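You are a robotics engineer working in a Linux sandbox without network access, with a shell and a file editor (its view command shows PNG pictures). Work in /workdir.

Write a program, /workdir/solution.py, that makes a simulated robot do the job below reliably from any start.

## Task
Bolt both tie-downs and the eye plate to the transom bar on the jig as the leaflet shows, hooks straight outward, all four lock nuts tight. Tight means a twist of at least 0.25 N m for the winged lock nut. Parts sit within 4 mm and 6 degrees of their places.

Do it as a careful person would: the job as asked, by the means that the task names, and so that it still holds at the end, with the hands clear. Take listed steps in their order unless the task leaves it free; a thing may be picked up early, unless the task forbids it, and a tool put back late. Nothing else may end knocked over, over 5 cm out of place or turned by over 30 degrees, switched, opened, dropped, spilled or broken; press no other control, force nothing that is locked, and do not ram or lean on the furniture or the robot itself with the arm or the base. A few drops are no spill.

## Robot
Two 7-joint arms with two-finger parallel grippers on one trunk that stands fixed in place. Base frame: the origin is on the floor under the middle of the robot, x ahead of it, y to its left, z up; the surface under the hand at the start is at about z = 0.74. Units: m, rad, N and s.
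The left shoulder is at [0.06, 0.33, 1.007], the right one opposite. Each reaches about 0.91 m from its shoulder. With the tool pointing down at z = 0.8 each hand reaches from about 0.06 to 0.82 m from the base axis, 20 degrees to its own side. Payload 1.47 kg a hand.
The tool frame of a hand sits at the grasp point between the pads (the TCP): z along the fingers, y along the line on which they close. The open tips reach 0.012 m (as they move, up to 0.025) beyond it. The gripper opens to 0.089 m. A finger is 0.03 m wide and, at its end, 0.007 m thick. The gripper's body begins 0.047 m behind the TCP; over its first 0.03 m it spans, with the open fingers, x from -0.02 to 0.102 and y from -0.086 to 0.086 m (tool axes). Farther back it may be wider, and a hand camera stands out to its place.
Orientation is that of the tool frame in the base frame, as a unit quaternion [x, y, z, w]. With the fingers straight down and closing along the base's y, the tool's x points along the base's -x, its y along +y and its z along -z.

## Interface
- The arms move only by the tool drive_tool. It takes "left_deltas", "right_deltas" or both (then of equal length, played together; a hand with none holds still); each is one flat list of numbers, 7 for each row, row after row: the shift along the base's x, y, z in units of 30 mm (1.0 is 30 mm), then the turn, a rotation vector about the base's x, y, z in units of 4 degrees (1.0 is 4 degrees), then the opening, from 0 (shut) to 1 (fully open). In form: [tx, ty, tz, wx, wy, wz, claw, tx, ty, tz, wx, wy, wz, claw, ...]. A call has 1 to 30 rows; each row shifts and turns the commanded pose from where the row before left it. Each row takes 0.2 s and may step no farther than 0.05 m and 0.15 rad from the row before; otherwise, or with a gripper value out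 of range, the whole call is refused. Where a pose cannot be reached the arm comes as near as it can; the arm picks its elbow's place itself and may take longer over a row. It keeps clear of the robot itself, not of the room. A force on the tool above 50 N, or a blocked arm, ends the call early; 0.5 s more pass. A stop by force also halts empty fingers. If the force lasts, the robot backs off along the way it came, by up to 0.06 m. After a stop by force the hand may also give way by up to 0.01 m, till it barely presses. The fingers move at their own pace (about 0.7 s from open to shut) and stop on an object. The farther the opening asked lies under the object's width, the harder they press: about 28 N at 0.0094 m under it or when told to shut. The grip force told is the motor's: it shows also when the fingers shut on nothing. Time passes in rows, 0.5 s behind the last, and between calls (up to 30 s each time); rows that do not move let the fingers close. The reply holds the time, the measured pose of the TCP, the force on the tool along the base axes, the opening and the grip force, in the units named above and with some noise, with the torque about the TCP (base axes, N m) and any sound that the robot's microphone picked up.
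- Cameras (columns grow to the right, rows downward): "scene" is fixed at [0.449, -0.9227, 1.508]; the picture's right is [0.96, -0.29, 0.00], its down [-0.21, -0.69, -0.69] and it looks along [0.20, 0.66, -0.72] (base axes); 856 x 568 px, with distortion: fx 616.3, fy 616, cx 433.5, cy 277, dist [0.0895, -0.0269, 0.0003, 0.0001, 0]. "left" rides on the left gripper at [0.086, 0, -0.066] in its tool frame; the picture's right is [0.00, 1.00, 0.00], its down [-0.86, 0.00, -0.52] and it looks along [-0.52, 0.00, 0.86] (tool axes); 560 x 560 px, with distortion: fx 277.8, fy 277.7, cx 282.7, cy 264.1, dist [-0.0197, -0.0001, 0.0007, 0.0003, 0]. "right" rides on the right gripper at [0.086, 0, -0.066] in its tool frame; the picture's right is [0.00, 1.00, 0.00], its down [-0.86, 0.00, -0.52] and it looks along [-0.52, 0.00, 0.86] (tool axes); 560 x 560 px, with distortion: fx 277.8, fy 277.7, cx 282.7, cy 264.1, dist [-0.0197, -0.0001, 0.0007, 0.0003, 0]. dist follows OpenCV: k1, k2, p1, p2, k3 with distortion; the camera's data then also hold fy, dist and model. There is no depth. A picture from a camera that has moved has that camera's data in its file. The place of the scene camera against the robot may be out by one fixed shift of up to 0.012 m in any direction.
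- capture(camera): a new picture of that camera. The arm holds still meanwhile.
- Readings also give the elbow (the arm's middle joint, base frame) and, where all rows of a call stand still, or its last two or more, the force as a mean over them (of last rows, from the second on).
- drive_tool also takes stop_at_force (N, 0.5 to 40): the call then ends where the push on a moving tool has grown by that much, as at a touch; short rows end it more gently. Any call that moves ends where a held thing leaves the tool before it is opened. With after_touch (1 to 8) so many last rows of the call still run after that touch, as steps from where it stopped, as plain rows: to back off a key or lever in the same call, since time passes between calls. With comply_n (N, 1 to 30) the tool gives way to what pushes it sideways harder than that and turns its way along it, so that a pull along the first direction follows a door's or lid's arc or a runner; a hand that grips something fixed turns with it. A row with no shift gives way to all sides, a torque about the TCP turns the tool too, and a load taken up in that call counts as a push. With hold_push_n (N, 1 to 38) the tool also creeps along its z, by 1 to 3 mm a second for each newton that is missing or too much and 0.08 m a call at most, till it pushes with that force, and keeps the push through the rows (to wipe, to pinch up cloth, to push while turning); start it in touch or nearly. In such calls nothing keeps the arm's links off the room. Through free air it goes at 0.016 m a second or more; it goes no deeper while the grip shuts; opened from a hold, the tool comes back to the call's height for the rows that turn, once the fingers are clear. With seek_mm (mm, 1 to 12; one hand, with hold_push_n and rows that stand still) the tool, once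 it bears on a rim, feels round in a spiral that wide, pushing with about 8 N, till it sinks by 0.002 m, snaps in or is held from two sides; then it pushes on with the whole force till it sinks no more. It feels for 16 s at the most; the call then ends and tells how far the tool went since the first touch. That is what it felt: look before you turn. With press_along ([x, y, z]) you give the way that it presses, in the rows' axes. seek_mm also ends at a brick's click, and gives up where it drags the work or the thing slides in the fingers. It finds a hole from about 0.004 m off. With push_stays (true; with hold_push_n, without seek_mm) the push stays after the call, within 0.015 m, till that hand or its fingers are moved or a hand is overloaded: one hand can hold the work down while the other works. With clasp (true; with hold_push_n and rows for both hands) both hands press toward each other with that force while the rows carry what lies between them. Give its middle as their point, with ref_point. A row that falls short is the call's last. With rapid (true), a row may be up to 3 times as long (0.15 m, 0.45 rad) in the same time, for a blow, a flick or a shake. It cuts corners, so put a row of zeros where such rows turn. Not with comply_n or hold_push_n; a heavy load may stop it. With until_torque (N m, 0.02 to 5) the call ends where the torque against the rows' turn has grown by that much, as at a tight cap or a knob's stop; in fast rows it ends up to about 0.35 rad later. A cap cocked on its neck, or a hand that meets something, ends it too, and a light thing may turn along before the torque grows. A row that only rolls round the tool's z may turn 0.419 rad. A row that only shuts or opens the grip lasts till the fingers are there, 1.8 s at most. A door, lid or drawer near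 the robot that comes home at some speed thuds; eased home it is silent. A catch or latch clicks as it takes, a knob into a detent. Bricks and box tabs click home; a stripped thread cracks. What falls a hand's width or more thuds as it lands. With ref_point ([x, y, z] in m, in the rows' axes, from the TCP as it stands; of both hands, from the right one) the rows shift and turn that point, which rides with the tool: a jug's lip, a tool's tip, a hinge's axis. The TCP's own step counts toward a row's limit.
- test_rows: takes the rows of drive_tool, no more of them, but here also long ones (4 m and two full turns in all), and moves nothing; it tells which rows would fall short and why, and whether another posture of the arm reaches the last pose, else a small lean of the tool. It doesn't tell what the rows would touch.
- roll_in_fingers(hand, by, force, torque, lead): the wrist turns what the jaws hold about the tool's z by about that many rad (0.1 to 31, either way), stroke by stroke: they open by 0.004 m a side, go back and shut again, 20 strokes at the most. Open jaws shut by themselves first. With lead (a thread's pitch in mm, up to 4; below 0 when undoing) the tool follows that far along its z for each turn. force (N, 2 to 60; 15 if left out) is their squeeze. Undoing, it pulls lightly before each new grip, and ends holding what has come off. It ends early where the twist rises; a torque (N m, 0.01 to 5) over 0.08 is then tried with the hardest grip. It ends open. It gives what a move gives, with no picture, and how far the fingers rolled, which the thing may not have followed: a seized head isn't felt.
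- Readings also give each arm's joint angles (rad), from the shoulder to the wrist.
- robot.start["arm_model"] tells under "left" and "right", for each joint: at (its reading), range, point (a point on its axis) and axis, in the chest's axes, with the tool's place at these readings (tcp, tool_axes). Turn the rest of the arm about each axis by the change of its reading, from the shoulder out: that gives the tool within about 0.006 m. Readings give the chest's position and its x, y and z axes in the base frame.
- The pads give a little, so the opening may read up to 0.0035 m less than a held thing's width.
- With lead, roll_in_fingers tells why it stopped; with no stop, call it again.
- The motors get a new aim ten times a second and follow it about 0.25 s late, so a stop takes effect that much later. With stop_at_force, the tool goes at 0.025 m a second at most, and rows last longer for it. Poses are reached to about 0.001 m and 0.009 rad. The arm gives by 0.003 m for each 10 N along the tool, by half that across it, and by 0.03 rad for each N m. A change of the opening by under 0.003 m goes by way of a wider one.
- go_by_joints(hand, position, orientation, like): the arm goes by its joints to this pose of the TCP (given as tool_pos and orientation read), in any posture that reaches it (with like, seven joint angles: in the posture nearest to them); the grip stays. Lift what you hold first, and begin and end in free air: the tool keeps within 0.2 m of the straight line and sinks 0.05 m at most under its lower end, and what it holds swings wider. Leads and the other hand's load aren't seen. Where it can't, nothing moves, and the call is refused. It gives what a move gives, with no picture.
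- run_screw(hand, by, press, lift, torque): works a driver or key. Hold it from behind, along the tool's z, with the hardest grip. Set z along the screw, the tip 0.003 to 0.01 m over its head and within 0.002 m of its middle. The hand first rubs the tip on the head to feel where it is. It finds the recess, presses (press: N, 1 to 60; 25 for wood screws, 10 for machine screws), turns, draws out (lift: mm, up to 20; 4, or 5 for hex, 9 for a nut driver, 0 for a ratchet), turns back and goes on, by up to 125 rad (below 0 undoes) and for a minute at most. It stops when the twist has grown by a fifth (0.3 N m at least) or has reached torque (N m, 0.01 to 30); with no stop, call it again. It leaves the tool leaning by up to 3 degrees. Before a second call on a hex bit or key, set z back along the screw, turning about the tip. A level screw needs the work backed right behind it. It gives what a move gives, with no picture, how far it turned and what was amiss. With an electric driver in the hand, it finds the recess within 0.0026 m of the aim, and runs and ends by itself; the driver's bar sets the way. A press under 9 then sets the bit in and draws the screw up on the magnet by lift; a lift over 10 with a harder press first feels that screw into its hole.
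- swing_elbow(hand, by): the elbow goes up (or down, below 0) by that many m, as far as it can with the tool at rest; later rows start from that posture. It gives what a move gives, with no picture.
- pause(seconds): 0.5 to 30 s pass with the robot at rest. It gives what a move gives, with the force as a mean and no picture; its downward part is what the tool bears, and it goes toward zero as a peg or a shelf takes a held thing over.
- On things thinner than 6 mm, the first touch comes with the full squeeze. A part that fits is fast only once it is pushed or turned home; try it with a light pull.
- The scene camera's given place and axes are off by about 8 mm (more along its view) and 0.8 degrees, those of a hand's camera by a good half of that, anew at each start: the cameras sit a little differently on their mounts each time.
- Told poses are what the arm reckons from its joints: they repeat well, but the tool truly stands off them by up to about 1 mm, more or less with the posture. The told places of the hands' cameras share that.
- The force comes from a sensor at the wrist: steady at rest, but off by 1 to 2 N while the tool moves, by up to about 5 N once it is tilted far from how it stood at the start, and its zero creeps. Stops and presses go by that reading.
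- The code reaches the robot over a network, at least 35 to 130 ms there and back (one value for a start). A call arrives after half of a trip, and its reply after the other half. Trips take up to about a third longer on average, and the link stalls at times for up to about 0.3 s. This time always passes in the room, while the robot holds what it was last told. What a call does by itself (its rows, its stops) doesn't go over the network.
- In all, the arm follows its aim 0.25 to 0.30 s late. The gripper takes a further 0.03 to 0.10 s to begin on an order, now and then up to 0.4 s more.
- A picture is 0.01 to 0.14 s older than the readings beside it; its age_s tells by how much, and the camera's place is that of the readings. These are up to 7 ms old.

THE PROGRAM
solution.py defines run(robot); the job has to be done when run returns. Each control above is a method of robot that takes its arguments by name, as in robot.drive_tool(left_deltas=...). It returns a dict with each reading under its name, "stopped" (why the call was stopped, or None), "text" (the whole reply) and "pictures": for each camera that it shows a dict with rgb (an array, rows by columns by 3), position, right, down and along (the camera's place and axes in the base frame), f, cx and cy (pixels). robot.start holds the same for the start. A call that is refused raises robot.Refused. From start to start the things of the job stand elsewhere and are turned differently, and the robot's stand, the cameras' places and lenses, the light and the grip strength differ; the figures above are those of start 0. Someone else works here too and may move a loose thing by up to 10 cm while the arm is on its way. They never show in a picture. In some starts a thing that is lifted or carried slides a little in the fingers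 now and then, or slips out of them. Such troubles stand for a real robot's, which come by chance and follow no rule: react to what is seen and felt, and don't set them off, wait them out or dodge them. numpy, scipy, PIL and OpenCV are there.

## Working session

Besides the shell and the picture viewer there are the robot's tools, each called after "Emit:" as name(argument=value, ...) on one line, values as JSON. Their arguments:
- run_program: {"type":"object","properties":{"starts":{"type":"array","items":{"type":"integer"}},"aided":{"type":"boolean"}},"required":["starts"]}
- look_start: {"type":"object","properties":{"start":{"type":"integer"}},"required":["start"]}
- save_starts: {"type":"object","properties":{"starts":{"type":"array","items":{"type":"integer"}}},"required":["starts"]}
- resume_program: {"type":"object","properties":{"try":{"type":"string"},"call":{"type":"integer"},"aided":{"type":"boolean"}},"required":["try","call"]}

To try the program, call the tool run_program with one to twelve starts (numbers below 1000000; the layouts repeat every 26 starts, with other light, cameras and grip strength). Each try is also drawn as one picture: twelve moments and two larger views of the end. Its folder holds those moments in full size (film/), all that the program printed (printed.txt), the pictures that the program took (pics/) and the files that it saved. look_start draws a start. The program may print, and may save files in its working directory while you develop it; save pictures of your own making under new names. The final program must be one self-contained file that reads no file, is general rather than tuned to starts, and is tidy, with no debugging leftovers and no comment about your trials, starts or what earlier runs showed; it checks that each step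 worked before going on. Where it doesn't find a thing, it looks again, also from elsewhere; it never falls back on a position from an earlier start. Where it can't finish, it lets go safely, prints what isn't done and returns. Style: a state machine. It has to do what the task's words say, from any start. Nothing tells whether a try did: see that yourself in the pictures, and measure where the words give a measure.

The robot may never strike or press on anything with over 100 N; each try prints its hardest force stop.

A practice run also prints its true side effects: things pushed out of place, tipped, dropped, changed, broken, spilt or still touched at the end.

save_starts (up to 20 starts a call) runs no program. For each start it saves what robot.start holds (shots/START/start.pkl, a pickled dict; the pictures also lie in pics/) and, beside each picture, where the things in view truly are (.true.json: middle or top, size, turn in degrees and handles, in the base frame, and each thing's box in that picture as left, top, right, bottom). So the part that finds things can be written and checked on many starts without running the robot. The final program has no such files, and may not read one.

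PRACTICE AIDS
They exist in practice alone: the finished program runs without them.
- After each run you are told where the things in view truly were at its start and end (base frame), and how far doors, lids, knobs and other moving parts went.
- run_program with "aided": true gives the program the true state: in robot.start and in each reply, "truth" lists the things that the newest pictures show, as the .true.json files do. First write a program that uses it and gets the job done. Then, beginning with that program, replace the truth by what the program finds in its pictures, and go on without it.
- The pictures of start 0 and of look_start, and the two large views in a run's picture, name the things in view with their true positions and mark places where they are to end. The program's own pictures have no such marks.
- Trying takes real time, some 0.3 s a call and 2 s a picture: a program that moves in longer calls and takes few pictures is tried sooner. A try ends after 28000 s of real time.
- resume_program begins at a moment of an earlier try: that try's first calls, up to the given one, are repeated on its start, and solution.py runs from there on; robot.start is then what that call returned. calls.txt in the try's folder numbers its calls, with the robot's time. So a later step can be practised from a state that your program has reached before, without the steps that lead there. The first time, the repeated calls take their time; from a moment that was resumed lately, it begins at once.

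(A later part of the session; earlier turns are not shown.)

```bash
cd /workdir && cat src/j_job.py
```

```text
# ---------------------------------------------------------------- the job


class State(Enum):
    SURVEY = auto()
    CHOOSE = auto()
    REVIEW = auto()
    APPROACH = auto()
    LOCATE = auto()
    DRAG = auto()
    PICK = auto()
    SET_DOWN = auto()
    ALIGN = auto()
    INSERT = auto()
    CHECK = auto()
    THREAD = auto()
    RUN_DOWN = auto()
    TIGHTEN = auto()
    RECOVER = auto()
    FINISH = auto()
    DONE = auto()


SURVEY_STOPS = {"left": (0.42, 0.17), "right": (-0.55, -0.31, -0.07)}
NUDGES = [np.zeros(3)] + [2.2 * MM * unit(angle * DEG) for angle in (0, 180, 60, 240, 300, 120)]
SNUG, TIGHT = 0.15, 0.42
MOST_SETBACKS = 15
HOOK = [MM]


class Job:
    """The state machine: each state is a method that returns the next state."""

    def __init__(self, link):
        self.link = link
        self.arms = [Arm(link, "left"), Arm(link, "right")]
        self.bench = Bench()
        self.planner = Planner(self.arms, self.bench)
        self.state = State.SURVEY
        self.plan = Plan()
        self.held = None
        self.fork = None
        self.reviewed = False
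        self.clear_at = 0.0
        self.misses = 0
        self.setbacks = 0

    def run(self):
        while self.state is not State.DONE:
            checkpoint(self, self.state.name)  #D
            try:
                self.state = getattr(self, self.state.name.lower())()
            except Trouble as trouble:
                print(f"{self.state.name.lower()}: {trouble}")
                dbg("TROUBLE", trouble)  #D
                self.setbacks += 1
                self.state = State.RECOVER if self.setbacks <= MOST_SETBACKS else State.DONE

    @property
    def arm(self):
        return self.plan.arm

    @property
    def thing(self):
        return self.plan.thing

    @property
    def kind(self):
        return self.plan.thing.kind

    def go(self, arm, goal):
        """Takes the arm and what it holds to the goal, with the other arm out of the way."""
        for other in self.arms:
            if other is not arm and apart(other.aim.place, other.home.place) > 0.01:
                travel(other, other.home, Obstacles(self.bench.things))
        if self.held:
            travel(arm, goal, Obstacles(self.bench.besides(self.thing)), self.held.carry(part_hull(self.kind)))
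            self.check_hold()
        else:
            travel(arm, goal, Obstacles(self.bench.things))

    def check_hold(self):
        self.thing.pose = self.arm.pose @ self.held
        if not self.arm.holds:
            raise Trouble(f"the {self.kind.name} is not in the fingers")

    # ------------------------------------------------------------ finding

    def look(self, arm, pose):
        self.go(arm, pose)
        return arm.picture()

    def overview(self, arm):
        return [self.look(arm, camera_over(np.array([0.61, y, TABLE]), 0.0, 0.41)) for y in SURVEY_STOPS[arm.side]]

    def survey(self):
        views = []
        for arm in self.arms:
            arm.go_by_joints(arm.home)
        for arm in self.arms:
            high = self.overview(arm)
            middle = np.array([0.66, 0.27 * arm.sign, TABLE])
            low = [self.look(arm, camera_over(middle, heading * DEG, 0.25, tilt * DEG))
                   for heading, tilt in ((0, 35), (80, 0), (0, 0), (-80, 0))]
            arm.mount, agreeing = solve_mount(high + low, middle)
            dbg("mount", arm.mount[:3] / MM, arm.mount[3:] / DEG, agreeing)  #D
            views += high
        self.bench.take_stock(views)
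        dbg("missing", [kind.name for kind in self.bench.missing()], len(self.bench.spots))  #D
        return State.FINISH if self.bench.missing() else State.CHOOSE

    def review(self):
        self.bench.review([view for arm in self.arms for view in self.overview(arm)])
        self.reviewed = True
        return State.CHOOSE

    def choose(self):
        """Plans the next carry; one that needs room on the bench waits for a fresh look at it."""
        kind = next((kind for kind in LEAFLET_ORDER if self.bench.waiting(kind)), None)
        if kind is None:
            return State.FINISH
        self.plan = self.planner.next_step(kind)
        if not self.reviewed and (kind is BAR or self.plan.seat is None):
            return State.REVIEW
        if self.plan.thing is None:
            return State.FINISH
        self.reviewed = self.reviewed and self.plan.seat is None
        dbg("-----", self.kind.name, self.plan.seat, self.arm.side, pz(self.plan.grasp.tool), self.plan.cost, pz(self.plan.goal))  #D
        return State.APPROACH

    def hover_pose(self):
        """The tool's pose above the grasp, with the finger tips clear of the thing."""
        tool = self.thing.pose @ self.plan.grasp.tool
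        return tool + max(0.035, self.thing.top + 0.014 - self.arm.hull(tool)[:, 2].min()) * UP

    def approach(self):
        """Goes over the thing and makes sure that it is still there."""
        arm, thing, shape = self.arm, self.thing, self.kind.shape
        arm.grip(min(FULL_OPENING, self.plan.grasp.width + self.plan.grasp.room))
        hover = self.hover_pose()
        ahead = unit(lean_and_heading(hover.axes)[1])
        behind = (hover.place - thing.pose.carry(shape.edges[:, :3].mean(0))) @ ahead
        view = self.look(arm, hover - behind * ahead * (behind > 0.03))
        angle = 0.0 if thing.rack else min(shape.period / 2, max(4 * DEG, 5 * MM / shape.span))
        pose, support = self.bench.pinpoint(view, shape.edges, thing.pose, on_level(6 * MM, angle),
                                            [thing.rack] if thing.rack else [])
        dbg("hover", pz(thing.pose), pz(pose), support, err(self.kind, pose))  #D
        if support < 0.45:
            return State.LOCATE
        thing.pose = pose
        return State.DRAG if self.plan.grasp.drags else State.PICK

    def locate(self):
        """Looks for a thing that is not where it was: near that place from two sides, then all over the bench."""
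        arm, thing = self.arm, self.thing
        self.setbacks += 1
        middle = at_height(thing.pose.carry(part_hull(self.kind).mean(0)), TABLE)
        heading = arm.outward(middle)
        views = [self.look(arm, camera_over(middle - 0.03 * unit(heading) + side * unit(heading + np.pi / 2), heading, 0.28))
                 for side in (-0.04, 0.04)]
        if self.setbacks <= MOST_SETBACKS and (
                self.bench.find_again(thing, views, thing.pose.place, 0.14)
                or self.bench.find_again(thing, [view for one in self.arms for view in self.overview(one)],
                                         BENCH_MIDDLE, BENCH_REACH)):
            dbg("located", self.kind.name, pz(thing.pose), err(self.kind, thing.pose), show=True)  #D
            return State.CHOOSE
        print(f"the {self.kind.name} cannot be found")
        return State.FINISH

    # ------------------------------------------------------------ taking and leaving

    def drag(self):
        """Hooks the finger tips into two of the bar's holes and slides it along the bench."""
        arm, thing, grasp = self.arm, self.thing, self.plan.grasp
        tool = thing.pose @ grasp.tool
        if lower(arm, tool + 3 * MM * UP, 5, 4 * MM):
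            raise Trouble("the fingers met something above the bar")
        arm.move(arm.aim - 0.011 * UP, step=MM, stop_at_force=5)
        sunk = arm.pose.place - tool.place
        dbg("hooked", sunk / MM, arm.reading("ft_force"))  #D
        if sunk[2] > -2.5 * MM:
            raise Trouble("the finger tips did not find the bar's holes")
        path = [pose @ grasp.tool + sunk - HOOK[0] * UP for pose in slide_path(thing.pose, self.plan.goal, 4)]
        arm.move(*path, step=0.004, stop_at_force=15)
        thing.lay(arm.pose @ grasp.tool.inverse)
        dbg("dragged", pz(thing.pose), arm.reading("ft_force"))  #D
        arm.move(arm.aim + 0.03 * UP, step=0.01)
        return State.CHOOSE

    def pick(self):
        arm, thing, grasp = self.arm, self.thing, self.plan.grasp
        tool, hover = thing.pose @ grasp.tool, self.hover_pose()
        if apart(arm.aim.place, hover.place) > 0.01:
            self.go(arm, hover)
        if not lower(arm, tool, 5, 4 * MM) and grasp.sink:
            arm.move(arm.aim - grasp.sink * UP, step=0.5 * MM, stop_at_force=3)
        dbg("down", (arm.pose.place - tool.place) / MM)  #D
        if arm.pose.place[2] > tool.place[2] + 2.5 * MM:
            raise Trouble(f"the fingers met something on their way down to the {self.kind.name}")
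        arm.grip(grasp.width - self.kind.squeeze)
        dbg("grip", arm.width / MM, grasp.width / MM, arm.reading("ft_force"), arm.reading("grip_force"))  #D
        if not (arm.holds and grasp.lifted.width - 3.5 * MM < arm.width < grasp.width + 3 * MM):
            raise Trouble(f"the fingers did not close on the {self.kind.name}")
        self.held = grasp.held(thing.pose.inverse @ arm.pose)
        self.misses, self.clear_at = 0, self.kind.entry + 2 * MM
        arm.move(arm.aim + 0.025 * UP, step=0.005)
        dbg("lifted", arm.width / MM, err(self.kind, arm.pose @ self.held, arm))  #D
        self.check_hold()
        return State.SET_DOWN if self.plan.seat is None else State.ALIGN

    def release(self):
        """Lets go and rises until the fingers are clear of the part and of the bolts."""
        arm = self.arm
        self.thing.pose, self.thing.rack, self.held = arm.pose @ self.held, None, None
        arm.grip(min(FULL_OPENING, arm.width + 7 * MM))
        top = max(self.thing.top, TABLE + BOLT_TOP * MM if self.plan.seat is not None else 0)
        arm.move(arm.aim + max(0.025, top + 0.014 - arm.hull(arm.aim)[:, 2].min()) * UP, step=0.012)

    def set_down(self):
        arm, rest = self.arm, self.plan.goal @ self.held.inverse
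        self.go(arm, rest + 0.022 * UP)
        arm.move(rest - 6 * MM * UP, step=2 * MM, stop_at_force=3 + self.kind.weight)
        dbg("set down", pz(arm.pose @ self.held), arm.reading("ft_force"))  #D
        self.release()
        self.thing.lay(self.thing.pose)
        return State.CHOOSE

    # ------------------------------------------------------------ mounting

    def beside(self, tool):
        """The pose next to this one from which the camera looks past the fingers at the seat."""
        if self.kind in (BAR, TIE):
            sideways = at_height(tool.axes[:, 1], 0)
            return tool + sideways * np.sign(sideways @ (self.arm.shoulder - tool.place)) * (0.06 if self.kind is BAR else 0.042)
        return tool - 0.035 * unit(lean_and_heading(tool.axes)[1])

    def align(self):
        """Sights the seat from beside it with the part in hand, so that the arm's own errors drop out."""
        plan, kind, jig = self.plan, self.kind, self.bench.jig
        view = self.look(self.arm, self.beside(plan.goal @ self.held.inverse + (kind.entry + 0.02) * UP))
        seen, support = self.bench.pinpoint(view, seat_marks(kind, plan.seat), jig.pose, on_level(4.5 * MM),
                                            self.bench.mounted)
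        dbg("seat", (seen.place - jig.pose.place) / MM, support)  #D
        plan.goal.place = seen.carry(kind.seats[plan.seat].place)
        return State.INSERT

    def insert(self):
        """Lowers the part on its seat by feel, and tries a little to the side where it does not go on."""
        arm, plan, kind = self.arm, self.plan, self.kind
        seated = plan.goal @ self.held.inverse
        seated += yawed(lean_and_heading(seated.axes)[1]) @ NUDGES[self.misses]
        drop = plan.grasp.lifted.drop
        arm.move(seated + (self.clear_at + (6 * MM if self.misses else SLIDE + 4 * MM)) * UP, step=0.012)
        touched = lower(arm, seated + self.clear_at * UP, 3, 2 * MM, self.held.place)
        dbg("above", touched, ((arm.pose @ self.held).place - plan.goal.place) / MM, err(kind, arm.pose @ self.held, arm))  #D
        height = arm.pose.place[2] - seated.place[2] if touched else np.inf
        passed = kind.entry - 4 * MM
        while height == np.inf or drop + 2.5 * MM < height < passed:
            before, way = height, arm.pose.place[2] - seated.place[2] - drop + 2 * MM
            arm.move(arm.aim - way * UP, step=1.5 * MM if height < np.inf else MM + way / 60, stop_at_force=3 + kind.weight / 2)
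            height = arm.pose.place[2] - seated.place[2]
            dbg("touch", ((arm.pose @ self.held).place - plan.goal.place) / MM, drop / MM, arm.reading("ft_force"))  #D
            if height > before - MM or kind is NUT:
                break
        self.check_hold()
        if kind is NUT:
            return State.THREAD
        if height > passed and kind is not BOLT:
            return self.missed(height)
        self.release()
        return State.CHECK

    def missed(self, height):
        self.misses, self.clear_at = self.misses + 1, max(self.clear_at, height + 2 * MM)
        dbg("MISS", self.kind.name, height / MM, show=True)  #D
        self.arm.move(self.arm.aim + 8 * MM * UP, step=4 * MM)
        if self.misses == len(NUDGES):
            raise Trouble(f"the {self.kind.name} does not go on")
        return State.INSERT

    def check(self):
        """Looks whether the part sits on its seat, if need be from other places too."""
        arm, plan, thing, shape = self.arm, self.plan, self.thing, self.kind.shape
        thing.pose = plan.goal
        middle = plan.goal.carry(shape.top[:, :3].mean(0))
        outward = arm.outward(middle)
        near = self.beside(arm.aim) if shape.span < 0.03 else arm.aim
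        for tool in (near, camera_over(middle, outward, 0.17), camera_over(middle, outward, 0.15, 10 * DEG)):
            angle = 3 * DEG * (shape.span > 0.03)
            pose, support = self.bench.pinpoint(self.look(arm, tool), shape.top, plan.goal, on_level(3 * MM, angle))
            dbg("check", self.kind.name, (pose.place - plan.goal.place) / MM, wrap(pose.yaw - plan.goal.yaw) / DEG, support, err(self.kind, plan.goal))  #D
            if support > 0.6 and apart(pose.place, plan.goal.place) < 2.5 * MM:
                break
        else:
            dbg("UNCONFIRMED", self.kind.name, show=True)  #D
        thing.seat = plan.seat
        return State.CHOOSE

    def thread(self):
        """Turns the nut on under a light push, and tries with a light pull whether the thread has caught."""
        arm = self.arm
        for _ in range(2):
            nut = arm.aim @ self.held - 1.5 * MM * UP
            arm.follow([Pose(nut.place, yawed(-angle) @ nut.axes) @ self.held.inverse
                        for angle in np.linspace(0, NUT.twist / 2, 8)])
            dbg("twist", ((arm.pose @ self.held).place - self.plan.goal.place) / MM, arm.reading("ft_force"), arm.twist)  #D
            arm.move(arm.aim - 5 * MM * UP, step=0.7 * MM, stop_at_force=2.5)
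        nut = arm.pose @ self.held
        arm.move(arm.aim + 4.5 * MM * UP, step=0.6 * MM, stop_at_force=3)
        rise = (arm.pose @ self.held).place[2] - nut.place[2]
        dbg("pull", (nut.place - self.plan.goal.place) / MM, rise / MM, arm.reading("ft_force"))  #D
        if rise > 1.5 * MM:
            return self.missed(nut.place[2] - self.plan.goal.place[2])
        self.release()
        self.fork = Fork(arm, Pose(at_height((nut.place + self.plan.goal.place) / 2, nut.place[2]), nut.yaw))
        self.misses = 0
        return State.RUN_DOWN

    def run_down(self):
        """One stroke of the fingers on the wings."""
        fork = self.fork
        if not fork.engage():
            self.misses += 1
            dbg("FORK MISS", show=True)  #D
            if self.misses > 6:
                raise Trouble("the fingers do not come down on the wings")
            fork.wings += 35 * DEG
            return State.RUN_DOWN
        stopped = fork.turn_to(fork.LAST, 0.41 if fork.turns < 4.7 else 0.15, until_torque=SNUG)
        dbg("stroke", fork.turns, bool(stopped), fork.twist, fork.zero, self.arm.width / MM, self.arm.reading("ft_force"), fork.lean / DEG)  #D
        if stopped or fork.twist > SNUG:
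            return State.TIGHTEN
        if fork.turns > 9:
            raise Trouble("the nut does not get tight")
        return State.RUN_DOWN

    def tighten(self):
        """Turns on in small steps until the torque, read at rest, is well over what is asked."""
        arm, fork = self.arm, self.fork
        while fork.twist < TIGHT:
            if fork.heading < -150 * DEG:
                return State.RUN_DOWN
            if stopped := fork.turn_to(fork.heading - 0.1, 0.06, rest=2):
                raise Trouble(f"the fingers were stopped on the nut: {stopped}")
            dbg("tighten", fork.turns, fork.heading / DEG, fork.twist, arm.width / MM, arm.reading("ft_force"))  #D
        dbg("TIGHT", fork.turns, fork.twist, show=True)  #D
        arm.follow(fork.way_out())
        self.thing.pose = Pose(self.plan.goal.place, fork.outward + fork.wings)
        self.thing.seat, self.fork = self.plan.seat, None
        return State.CHOOSE

    # ------------------------------------------------------------ setbacks and the end

    def recover(self):
        """Gets the hand clear. What it still holds is put down for a new grip; what it has lost is looked for."""
        if self.thing is None:
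            return State.FINISH
        arm, thing = self.arm, self.thing
        if self.held:
            thing.pose = arm.pose @ self.held
        if not (self.held and arm.holds):
            self.held = None
            arm.grip(min(FULL_OPENING, arm.width + 7 * MM))
        arm.move(arm.aim + 0.04 * UP, step=0.01)
        dbg("recover", bool(self.held), err(self.kind, thing.pose, arm), show=True)  #D
        if not self.held:
            return State.LOCATE
        plan = self.planner.by_stages(thing, self.bench.besides(thing), self.bench.overhang(thing), self.plan)
        if plan.thing is None:
            return State.FINISH
        self.plan = plan
        return State.SET_DOWN

    def finish(self):
        for arm in self.arms:
            self.go(arm, arm.home)
        left = [f"{len(self.bench.waiting(kind))} x {kind.name}" for kind in LEAFLET_ORDER if self.bench.waiting(kind)]
        print("not mounted: " + ", ".join(left) if left else "all parts are mounted and all four nuts are tight")
        return State.DONE
```

```bash
cd /workdir && cat src/a_head.py src/b_arm.py
```

```text
"""Bolts two tie-downs and an eye plate to a transom bar, as the leaflet shows."""
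from dataclasses import dataclass
from enum import Enum, auto
from functools import cache, cached_property, partial
from itertools import combinations, product

import cv2
import numpy as np
from scipy.fft import fft2, ifft2, next_fast_len
from scipy.optimize import least_squares
from scipy.spatial.distance import cdist
from scipy.spatial.transform import Rotation

MM = 0.001
DEG = np.pi / 180
UP = np.array([0.0, 0.0, 1.0])
TABLE = 0.74


class Trouble(Exception):
    """A step did not work out; the state machine decides what follows."""


def wrap(angle, period=2 * np.pi):
    return (angle + period / 2) % period - period / 2


def unit(angle):
    return np.array([np.cos(angle), np.sin(angle), 0.0])


def bearing(vector):
    return np.arctan2(vector[..., 1], vector[..., 0])


def turn(rotvec):
    return cv2.Rodrigues(np.asarray(rotvec, float))[0]


def rotvec(matrix):
    return Rotation.from_matrix(matrix).as_rotvec()


def yawed(angle):
    return turn(UP * angle)


def at_height(point, z):
    return np.array([point[0], point[1], z])


def apart(a, b):
    """Distance of two points, seen from above."""
    return np.hypot(a[0] - b[0], a[1] - b[1])


def block(x, y, z):
    """A box between the given bounds in mm; a single number stands for both sides of zero."""
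    return np.array([(-bound, bound) if np.ndim(bound) == 0 else bound for bound in (x, y, z)]).T * MM


def fill(low, high, spacing):
    """Points on the faces of a box."""
    ticks = [np.linspace(a, b, 2 + int((b - a) / spacing)) for a, b in zip(low, high)]
    points = np.array(np.meshgrid(*ticks)).reshape(3, -1).T
    return points[((points == low) | (points == high)).any(1)]


class Pose:
    """A place with axes; a single number for the axes is a turn about the upright."""

    def __init__(self, place, axes=0.0):
        self.place = np.array(place, float)
        self.axes = yawed(axes) if np.ndim(axes) == 0 else axes

    @property
    def yaw(self):
        return bearing(self.axes[:, 0])

    @property
    def inverse(self):
        return Pose(-self.place @ self.axes, self.axes.T)

    def carry(self, points):
        return self.place + np.asarray(points) @ self.axes.T

    def __matmul__(self, other):
        return Pose(self.carry(other.place), self.axes @ other.axes)

    def __add__(self, offset):
        return Pose(self.place + offset, self.axes)

    def __sub__(self, offset):
        return Pose(self.place - offset, self.axes)


# ---------------------------------------------------------------- the arms

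FINGERS_DOWN = np.diag([1.0, -1.0, -1.0])
FULL_OPENING = 0.0888
CAMERA_PLACE = np.array([0.086, 0.0, -0.066])
CAMERA_AXIS = np.array([-0.518, 0.0, 0.855])
CAMERA_DOWN = 31 * DEG
WRIST_BEHIND, WRIST_ASIDE = 0.247, 0.076
UNDERSIDE = 0.048 * np.array([-UP] + [0.75 * unit(angle * DEG) - 0.66 * UP for angle in range(0, 360, 60)])


def attitude(heading, tilt=0.0, roll=0.0):
    """Tool axes with the camera's side toward heading; the fingers lean that way by tilt, and left by roll."""
    return yawed(heading) @ turn([roll, 0, 0]) @ turn([0, -tilt, 0]) @ FINGERS_DOWN


def lean_and_heading(axes):
    """Splits tool axes into a lean (a level rotation vector) and a heading."""
    normal = np.array([axes[1, 2], -axes[0, 2], 0.0])
    lean = normal / np.sinc(np.arccos(np.clip(-axes[2, 2], -1, 1)) / np.pi)
    return lean, bearing((turn(-lean) @ axes)[:, 0])


def tip_reach(opening):
    """How far the finger tips stand beyond the TCP: the fingers swing on links."""
    return np.sqrt(0.055 ** 2 - (opening / 2 - 0.009) ** 2) - 0.030


@cache
def hand_hull(opening):
    """Points on the fingers, their links, the gripper's body and the camera, in the tool's frame."""
    gap, tip = opening / 2, tip_reach(opening)
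    knuckle = 0.059 + 0.66 * gap
    outline = [(gap, tip - 0.038), (gap, tip), (gap + 0.007, tip), (gap + 0.026, tip - 0.048), (knuckle, tip - 0.072),
               (knuckle, tip - 0.086)]
    profile = np.vstack([np.linspace(a, b, 1 + int(apart(a, b) / 0.006)) for a, b in zip(outline, outline[1:])])
    fingers = [(x, side * y, z) for x in np.linspace(-0.015, 0.015, 5) for side in (-1, 1) for y, z in profile]
    bodies = [block(28, 55, (-100, -47)), block(38, 52, (-150, -100)), block((28, 110), 18, (-85, -45)),
              block((-62, -28), 18, (-124, -82))]
    return np.vstack([fingers] + [fill(*bounds, 14 * MM) for bounds in bodies])


class Link:
    """The robot and its newest readings."""

    def __init__(self, robot):
        self.robot = robot
        self.now = robot.start

    def call(self, control, **arguments):
        try:
            reply = getattr(self.robot, control)(**arguments)
        except self.robot.Refused as refusal:
            raise Trouble(f"{control} was refused: {refusal}") from refusal
        if "time_s" in reply:
            self.now = reply
        return reply


class Arm:
    """One arm: its reach, its commanded pose, its moves and its camera."""

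    def __init__(self, link, side):
        self.link, self.side = link, side
        self.sign = 1 if side == "left" else -1
        self.shoulder = np.array(link.now["arm_model"][side]["point"][0]) + link.now["chest position"]
        self.camera = self.pose.inverse @ told_pose(link.now["pictures"][side])
        self.home = Pose(self.shoulder + [0.36, 0.14 * self.sign, 0.01], attitude(0.3 * self.sign, 0.2))
        self.mount = np.zeros(6)
        self.opening = FULL_OPENING
        self.aim = self.pose

    def reading(self, name):
        return np.array(self.link.now[f"{self.side}_{name}"], float)

    @property
    def pose(self):
        return Pose(self.reading("tool_pos"), Rotation.from_quat(self.reading("orientation")).as_matrix())

    @property
    def width(self):
        return float(self.reading("grip_width"))

    @property
    def holds(self):
        """Whether something keeps the fingers from closing as far as they were told."""
        return self.width > self.opening + 2 * MM

    @property
    def twist(self):
        """The torque against a clockwise turn about the tool's axis."""
        return -self.reading("wrist_torque") @ self.pose.axes[:, 2]

    @property
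    def askew(self):
        """Whether the elbow has wandered far to one side."""
        return abs(self.reading("joint angles")[2]) > 1.0

    def hull(self, pose, opening=None):
        """Points on the hand at this pose, and on the underside of the wrist and the forearm."""
        along, inward = pose.axes[:, 2], self.shoulder - pose.place
        aside = inward - along * (along @ inward)
        wrist = pose.place - WRIST_BEHIND * along + WRIST_ASIDE * aside / np.linalg.norm(aside)
        spine = np.vstack([np.linspace(pose.place - 0.18 * along, wrist, 4),
                           np.linspace(wrist, 0.6 * wrist + 0.4 * self.shoulder, 8)])
        return np.vstack([pose.carry(hand_hull(round(opening or max(self.opening, self.width), 3))),
                          (spine[:, None] + UNDERSIDE).reshape(-1, 3)])

    def outward(self, point):
        return bearing(point - self.shoulder)

    def spin(self, pose):
        """How far the wrist's last joint stands from its middle at this pose."""
        return wrap(lean_and_heading(pose.axes)[1] - self.outward(pose.place))

    def spare(self, pose):
        """How much farther the arm could stretch at this pose."""
        offset = pose.place - WRIST_BEHIND * pose.axes[:, 2] - self.shoulder
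        along = offset @ pose.axes[:, 2]
        return 0.644 - np.hypot(along, np.sqrt(np.abs((offset ** 2).sum(-1) - along ** 2)) - WRIST_ASIDE)

    def within_reach(self, pose, spare=0.0):
        """The pose, drawn toward the shoulder as far as the arm's length asks."""
        for _ in range(3):
            pose = pose + unit(self.outward(pose.place)) * min(0.0, self.spare(pose) - spare)
        return pose

    def go_by_joints(self, pose):
        """Goes to the pose in the posture with the elbow above the line to the hand."""
        like = [-self.sign * self.outward(pose.place), 0.3, 0.0, 1.8, 0.0, 0.8, self.sign * self.spin(pose)]
        self.link.call("go_by_joints", hand=self.side, position=pose.place.tolist(),
                       orientation=Rotation.from_matrix(pose.axes).as_quat().tolist(), like=[float(v) for v in like])
        self.aim = self.pose

    def line(self, start, end, step, swing=0.13):
        """Poses along a straight line; the wrist turns the way that keeps it off its end stop."""
        first, last = (np.append(lean_and_heading(pose.axes)[0], self.outward(pose.place) + self.spin(pose))
                       for pose in (start, end))
        change = last - first
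        angle = np.linalg.norm(change[:3]) + abs(change[3])
        count = int(max(1, np.ceil(np.linalg.norm(end.place - start.place) / step), np.ceil(angle / swing)))
        poses = []
        for share in np.arange(1, count + 1) / count:
            blend = first + share * change
            pose = Pose(start.place + share * (end.place - start.place), turn(blend[:3]) @ attitude(blend[3]))
            poses.append(self.within_reach(pose))
        return poses

    def follow(self, poses, **options):
        """Drives through the poses, one row each. Returns why the arm stopped early, or None."""
        for first in range(0, len(poses), 30):
            rows = []
            for pose in poses[first:first + 30]:
                rows += [*(pose.place - self.aim.place) / 0.03, *rotvec(pose.axes @ self.aim.axes.T) / (4 * DEG),
                         min(1.0, self.opening / FULL_OPENING)]
                self.aim = pose
            options[f"{self.side}_deltas"] = [float(v) for v in rows]
            stopped = self.link.call("drive_tool", **options)["stopped"]
            if stopped:
                self.aim = self.pose
                if "left the tool" in stopped:
                    raise Trouble("the part has slipped out of the fingers")
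                return stopped
        return None

    def move(self, *stations, step=0.04, rest=0, **options):
        """Goes through the stations in straight lines, then stands still for some rows."""
        poses = [self.aim]
        for station in stations:
            poses += self.line(poses[-1], station, step)
        return self.follow(poses[1:] + poses[-1:] * rest, **options)

    def grip(self, opening):
        self.opening = max(0.0, opening)
        self.follow([self.aim])

    def picture(self):
        reply = self.link.call("capture", camera=self.side)
        return View(reply["pictures"][self.side], self.mount, self.camera, self.width)
```

```bash
cd /workdir && cat src/c_view.py src/d_find.py
```

```text
# ---------------------------------------------------------------- pictures


def told_pose(picture):
    axes = np.array([picture["right"], picture["down"], picture["along"]]).T
    return Pose(picture["position"], Rotation.from_matrix(axes).as_matrix())


class View:
    """A picture of a hand's camera with its geometry."""

    def __init__(self, picture, mount, camera, width):
        self.rgb = picture["rgb"]
        self.lens = np.array([[picture["f"], 0, picture["cx"]],
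                              [0, picture.get("fy", picture["f"]), picture["cy"]], [0, 0, 1.0]])
        self.dist = np.array(picture.get("dist", np.zeros(5)), float)
        self.told = told_pose(picture)
        self.tool, self.width = self.told @ camera.inverse, width
        self.remount(mount)

    def remount(self, mount):
        """Corrects the told pose by the camera's shift and turn on its mount."""
        self.place = self.told.carry(mount[:3])
        self.axes = self.told.axes @ turn(mount[3:])

    def project(self, points):
        local = (np.asarray(points) - self.place) @ self.axes
        depth = np.maximum(local[..., 2], 1e-3)
        x, y = local[..., 0] / depth, local[..., 1] / depth
        r2 = np.minimum(x * x + y * y, 4.0)
        k1, k2, p1, p2, k3 = self.dist
        gain = 1 + r2 * (k1 + r2 * (k2 + r2 * k3))
        u = x * gain + 2 * p1 * x * y + p2 * (r2 + 2 * x * x)
        v = y * gain + p1 * (r2 + 2 * y * y) + 2 * p2 * x * y
        return np.stack([u * self.lens[0, 0] + self.lens[0, 2], v * self.lens[1, 1] + self.lens[1, 2]], -1)

    def on_level(self, pixels, z):
        """Where the rays of these pixels meet the level z."""
        flat = cv2.undistortPoints(np.asarray(pixels, float).reshape(-1, 1, 2), self.lens, self.dist)[:, 0]
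        rays = np.c_[flat, np.ones(len(flat))] @ self.axes.T
        return self.place + rays * ((z - self.place[2]) / rays[:, 2])[:, None]

    @cached_property
    def colours(self):
        return cv2.GaussianBlur(self.rgb.astype(np.float32) / 255, None, 0.6)

    @cached_property
    def tones(self):
        return np.log(self.colours + 0.12)

    @staticmethod
    def sample(image, pixels):
        return cv2.remap(image, np.asarray(pixels, np.float32), None, cv2.INTER_LINEAR)

    def sees(self, points):
        """Which points the gripper does not hide: those clear of it, and those between its pads."""
        x, y, z = self.tool.inverse.carry(points).T
        held = (np.abs(y) < self.width / 2 - 0.5 * MM) & (np.abs(x) < 0.025) & (np.abs(z) < 0.03)
        return held | (self.sample(self.clear, self.project(points)[:, None])[:, 0] > 0)

    def tone(self, points):
        """How light it is at these points; not a number where most of them are hidden."""
        seen = self.sees(points)
        if seen.mean() < 0.6:
            return np.nan
        return np.median(self.sample(self.tones, self.project(points[seen])[:, None]).mean(2))

    @cached_property
    def clear(self):
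        """1 where the picture shows the room, 0 where it shows the gripper."""
        mask = np.zeros(self.rgb.shape[:2], np.uint8)
        mask[3:-3, 3:-3] = 1
        gap, tip = self.width / 2, tip_reach(self.width)
        pieces = [[(gap - 0.001, tip + 0.001), (gap + 0.008, tip + 0.001), (gap - 0.001, tip - 0.06),
                   (gap + 0.008, tip - 0.06)],
                  [(gap, tip - 0.016), (gap + 0.014, tip - 0.016), (gap, tip - 0.06), (gap + 0.03, tip - 0.045)],
                  [(gap, tip - 0.05), (gap + 0.032, tip - 0.043), (0.0, -0.09), (0.07, -0.08)]]
        solids = [[(x, side * y, z) for x in (-0.018, 0.018) for y, z in piece]
                  for piece in pieces for side in (-1, 1)]
        solids.append([(x, y, z) for x in (-0.03, 0.037) for y in (-0.05, 0.05) for z in (-0.085, -0.045)])
        for solid in solids:
            corners = self.project(self.tool.carry(solid))
            cv2.fillConvexPoly(mask, cv2.convexHull(np.clip(corners, -5000, 5000).astype(np.int32)), 0)
        return cv2.erode(mask, np.ones((5, 5), np.uint8))

    def from_above(self, image, corner, shape, pitch, z):
        """The image laid on the level z (rows along x, columns along y), and where it is valid."""
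        x, y = np.meshgrid(np.arange(shape[0]) * pitch, np.arange(shape[1]) * pitch, indexing="ij")
        pixels = self.project(np.stack([x + corner[0], y + corner[1], np.full(shape, z)], -1)).astype(np.float32)
        return (cv2.remap(image, pixels, None, cv2.INTER_LINEAR),
                cv2.remap(self.clear, pixels, None, cv2.INTER_NEAREST))


def bench_matches(views, middle, search):
    """Pairs of pixels that show the same spot of the bench's grain, for each pair of views."""
    pitch, half, size = MM, 14, 360
    corner = np.asarray(middle[:2]) - size * pitch / 2
    grains, valids = [], []
    for view in views:
        light = np.log(view.rgb.astype(np.float32).mean(2) + 10)
        flat, valid = view.from_above(light, corner, (size, size), pitch, TABLE)
        grain = cv2.GaussianBlur(flat, None, 1.2) - cv2.GaussianBlur(flat, None, 4)
        plain = (np.abs(grain) < 0.07).astype(np.uint8) & valid
        grains.append(np.clip(grain, -0.03, 0.03))
        valids.append(cv2.erode(plain, np.ones((2 * half + 3, 2 * half + 3), np.uint8)))
    matches = []
    spots = range(half + search, size - half - search, 16)
    for first, second in combinations(range(len(views)), 2):
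        pairs = []
        for i, j in product(spots, spots):
            if not (valids[first][i, j] and valids[second][i, j]):
                continue
            wide = half + search
            score = cv2.matchTemplate(grains[second][i - wide:i + wide + 1, j - wide:j + wide + 1],
                                      grains[first][i - half:i + half + 1, j - half:j + half + 1],
                                      cv2.TM_CCOEFF_NORMED)
            a, b = np.unravel_index(score.argmax(), score.shape)
            if score[a, b] > 0.6 and 0 < min(a, b) and max(a, b) < 2 * search:
                pairs.append([(i, j), (i + a - search + crest(*score[a - 1:a + 2, b]),
                                       j + b - search + crest(*score[a, b - 1:b + 2]))])
        if len(pairs) >= 5:
            spots_seen = np.dstack([corner + np.array(pairs) * pitch, np.full((len(pairs), 2), TABLE)])
            matches.append((views[first], views[first].project(spots_seen[:, 0]),
                            views[second], views[second].project(spots_seen[:, 1])))
    return matches


def crest(before, at, after):
    """Where the parabola through three samples peaks, in steps from the middle one."""
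    return np.clip(0.5 * (before - after) / np.minimum(before - 2 * at + after, -1e-9), -1, 1)


def solve_mount(views, middle):
    """How the camera sits on its mount: so that all views agree on the bench's grain.

    Returns the mount and how many matches it explains.
    """
    scale = np.array([5 * MM] * 3 + [0.5 * DEG] * 3)
    mount, matches = np.zeros(6), []

    def misses(trial, matches):
        for view in views:
            view.remount(trial)
        return [(a.on_level(in_a, TABLE) - b.on_level(in_b, TABLE))[:, :2] / MM for a, in_a, b, in_b in matches]

    def residuals(trial, matches):
        weighted = [miss.ravel() * 0.25 / (match[0].place[2] - TABLE)
                    for miss, match in zip(misses(trial, matches), matches)]
        return np.concatenate(weighted + [0.3 * trial / scale])

    for search, softness in ((26, 3.0), (8, 1.0), (4, 0.6)):
        misses(mount, matches)
        matches = bench_matches(views, middle, search)
        mount = least_squares(residuals, mount, args=(matches,), loss="cauchy", f_scale=softness, x_scale=scale).x
        agreeing = sum(int((np.hypot(*miss.T) < 1.5).sum()) for miss in misses(mount, matches))
    return mount, agreeing


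# ---------------------------------------------------------------- finding things by their edges


def ring(x, z, radius, count=20):
    """A level circle round (x, 0, z), in mm, as rows of a point and the edge's direction there."""
    angles = (np.arange(count) + 0.5) * 2 * np.pi / count
    return np.array([[*((radius * unit(a) + [x, 0, z]) * MM), *unit(a + np.pi / 2)] for a in angles])


def stroke(start, end, count):
    """A straight edge between two points given in mm."""
    start, end = np.array(start, float), np.array(end, float)
    way = (end - start) / np.linalg.norm(end - start)
    return np.array([[*((start + share * (end - start)) * MM), *way] for share in (np.arange(count) + 0.5) / count])


def frame(length, width, z, corner=2.0):
    """The edges of a level rectangle, without its corners."""
    a, b = length / 2, width / 2
    return np.vstack([stroke((corner - a, s * b, z), (a - corner, s * b, z), 24) for s in (-1, 1)]
                     + [stroke((s * a, corner - b, z), (s * a, b - corner, z), 8) for s in (-1, 1)])


def carried(pose, edges):
    return np.hstack([pose.carry(edges[:, :3]), edges[:, 3:] @ pose.axes.T])


def row_of_four(pitch):
    return (np.arange(4) - 1.5) * pitch


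class Shape:
    """A thing's edges in its own frame, and the turn after which they repeat.

    A sweep has to score it at least this high; the contrasts tell it from things with like edges.
    """

    def __init__(self, edges, period, least, contrasts=()):
        self.edges, self.period, self.least, self.contrasts = np.vstack(edges), period, least, contrasts
        self.span = np.hypot(*self.edges[:, :2].T).max()
        self.top = self.edges[self.edges[:, 2] == self.edges[:, 2].max()]

    def looks_right(self, views, pose):
        for lighter, darker, least in self.contrasts:
            steps = np.array([view.tone(pose.carry(lighter[:, :3])) - view.tone(pose.carry(darker[:, :3]))
                              for view in views])
            if np.isnan(steps).all() or np.nanmedian(steps) < least:
                return False
        return True


def edge_field(tones, faint=0.035):
    """Edges as complex numbers: the strength up to 1, at twice the edge's angle from the first axis."""
    slope = (cv2.Sobel(tones, cv2.CV_32F, 1, 0) - 1j * cv2.Sobel(tones, cv2.CV_32F, 0, 1)) / 8
    return (slope ** 2).sum(2) / ((np.abs(slope) ** 2).sum(2) + faint ** 2)


def sweep(views, shape, middle, reach, foot=TABLE, pitch=2 * MM, count=8):
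    """The poses within reach of middle where the views show most of the shape's edges."""
    half = np.ceil((np.asarray(reach) * [1, 1] + shape.span) / pitch).astype(int)
    size = tuple(next_fast_len(2 * h + 1) for h in half)
    corner = np.asarray(middle[:2]) - half * pitch
    levels = np.unique(shape.edges[:, 2])
    spectra = []
    for level in levels:
        flats = [view.from_above(view.tones, corner, size, pitch, foot + level) for view in views]
        seen = np.maximum(sum(valid.astype(np.float32) for _, valid in flats), 1)
        spectra.append(fft2((sum(edge_field(flat) * valid for flat, valid in flats) / seen).astype(np.complex64)))
    best, best_yaw = np.full(size, -1.0), np.zeros(size)
    for yaw in np.linspace(0, shape.period, 1 + int(shape.period * shape.span / (1.6 * pitch)), endpoint=False):
        total = 0
        for level, spectrum in zip(levels, spectra):
            edges = shape.edges[shape.edges[:, 2] == level]
            cells = np.round(edges[:, :3] @ yawed(yaw).T / pitch).astype(int)
            stencil = np.zeros(size, np.complex64)
            np.add.at(stencil, (cells[:, 0], cells[:, 1]), np.exp(2j * (bearing(edges[:, 3:]) + yaw)))
            total = total + spectrum * fft2(stencil).conj()
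        score = ifft2(total).real / len(shape.edges)
        best_yaw[score > best] = yaw
        best = np.maximum(best, score)
    x, y = np.meshgrid(*(c + np.arange(n) * pitch for c, n in zip(corner, size)), indexing="ij")
    best[(np.abs(np.dstack([x, y]) - middle[:2]) > reach).any(2)] = -1
    peaks = np.argwhere((best == cv2.dilate(best, np.ones((9, 9)))) & (best > 0))
    peaks = sorted(map(tuple, peaks), key=lambda cell: -best[cell])[:count]
    return [(Pose((x[cell], y[cell], foot), best_yaw[cell]), best[cell]) for cell in peaks]


def find_edges(view, points, ways, reach):
    """Looks across each edge for the strongest step near it: pixels, their normals, visible, found."""
    pixels = view.project(points)
    along = view.project(points + ways * MM) - pixels
    normals = along[:, ::-1] * [1, -1] / (np.linalg.norm(along, axis=1, keepdims=True) + 1e-9)
    steps = np.arange(-reach - 1, reach + 1.01, 0.5)
    profile = view.sample(view.colours, pixels[:, None] + steps[:, None] * normals[:, None])
    slope = np.linalg.norm(profile[:, 2:] - profile[:, :-2], axis=2)
    inner = slope[:, 1:-1]
    peaks = np.where((inner >= slope[:, :-2]) & (inner >= slope[:, 2:]), inner, 0)
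    best = (peaks / (1 + (steps[2:-2] / reach) ** 2)).argmax(1)
    rows = np.arange(len(best))
    offset = steps[2:-2][best] + 0.5 * crest(slope[rows, best], inner[rows, best], slope[rows, best + 2])
    visible = view.sees(points)
    distinct = peaks[rows, best] > 0.05 * np.minimum(profile.mean((1, 2)) + 0.12, 0.5)
    return pixels + normals * offset[:, None], normals, visible, visible & distinct


def fit(views, edges, pose, freedom, reaches=(4, 2, 1.5), about=None):
    """Moves the pose until the edges lie on those of the views.

    freedom tells how far the pose may be off, along and about its own axes or those of the pose about.
    Returns the pose, and the share of the visible edge points that the views confirm.
    """
    freedom = np.asarray(freedom, float)
    free = freedom > 0
    about = about or pose
    inside = about.inverse @ pose
    change = np.zeros(free.sum() + 3 * len(views))

    def posed(change):
        step = np.zeros(6)
        step[free] = change[:free.sum()] * freedom[free]
        return about @ Pose(step[:3], turn(step[3:])) @ inside

    def placed(change):
        points = posed(change).carry(edges[:, :3])
        return [points + slack * 0.5 * MM * (len(views) > 1) for slack in change[free.sum():].reshape(-1, 3)]

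    def misses(change, found):
        return np.concatenate([((view.project(points[ok]) - pixels[ok]) * normals[ok]).sum(1)
                               for view, points, (pixels, normals, _, ok) in zip(views, placed(change), found)])

    for reach in reaches:
        ways = edges[:, 3:] @ posed(change).axes.T
        found = [find_edges(view, points, ways, reach) for view, points in zip(views, placed(change))]
        softness = 0.25 * reach
        change = least_squares(lambda trial: np.r_[misses(trial, found), 0.3 * trial], change,
                               loss="cauchy", f_scale=softness, max_nfev=12).x
    visible = sum(int(seen.sum()) for _, _, seen, _ in found)
    return posed(change), (np.abs(misses(change, found)) < 0.7).sum() / max(visible, 0.5 * len(edges))


def sight(view, edges, pose, freedom, about=None):
    """Like fit, but first tries the whole of the freedom on a grid."""
    about = about or pose
    inside = about.inverse @ pose
    shown = edges[view.sees(pose.carry(edges[:, :3]))]
    if len(shown) < 6:
        return pose, 0.0
    points, ways = inside.carry(shown[:, :3]), shown[:, 3:] @ inside.axes.T
    pitch = 1.5 * np.median(np.linalg.norm(about.carry(points) - view.place, axis=1)) / view.lens[0, 0]
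    steps = [pitch] * 3 + [pitch / np.percentile(np.linalg.norm(np.cross(points, axis), axis=1), 80) for axis in np.eye(3)]
    ticks = [np.linspace(-span, span, 1 + 2 * round(span / step)) if span > step else [0.0]
             for span, step in zip(freedom, steps)]
    shifts = np.array(list(product(*ticks[:3])))
    field = edge_field(cv2.GaussianBlur(view.tones, None, 0.6), 0.025)
    best = (-np.inf, pose)
    for angles in product(*ticks[3:]):
        turned = about @ Pose((0, 0, 0), turn(angles))
        along = view.project(turned.carry(points + ways * MM)) - view.project(turned.carry(points))
        pixels = view.project(turned.carry(points) + (shifts @ about.axes.T)[:, None])
        phase = 2 * np.arctan2(along[:, 0], along[:, 1])
        scores = (view.sample(field.real, pixels) * np.cos(phase) + view.sample(field.imag, pixels) * np.sin(phase)).mean(1)
        if scores.max() > best[0]:
            best = (scores.max(), about @ Pose(shifts[scores.argmax()], turn(angles)) @ inside)
    return fit([view], edges, best[1], freedom, (2.5, 1.5), Pose(best[1].carry(pose.inverse.carry(about.place)), about.axes))


def on_level(shift, angle=0.0):
    """The freedom of a thing that stands on something level."""
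    return shift, shift, 0, 0, 0, angle


ON_LEVEL = on_level(5 * MM, 5 * DEG)
```

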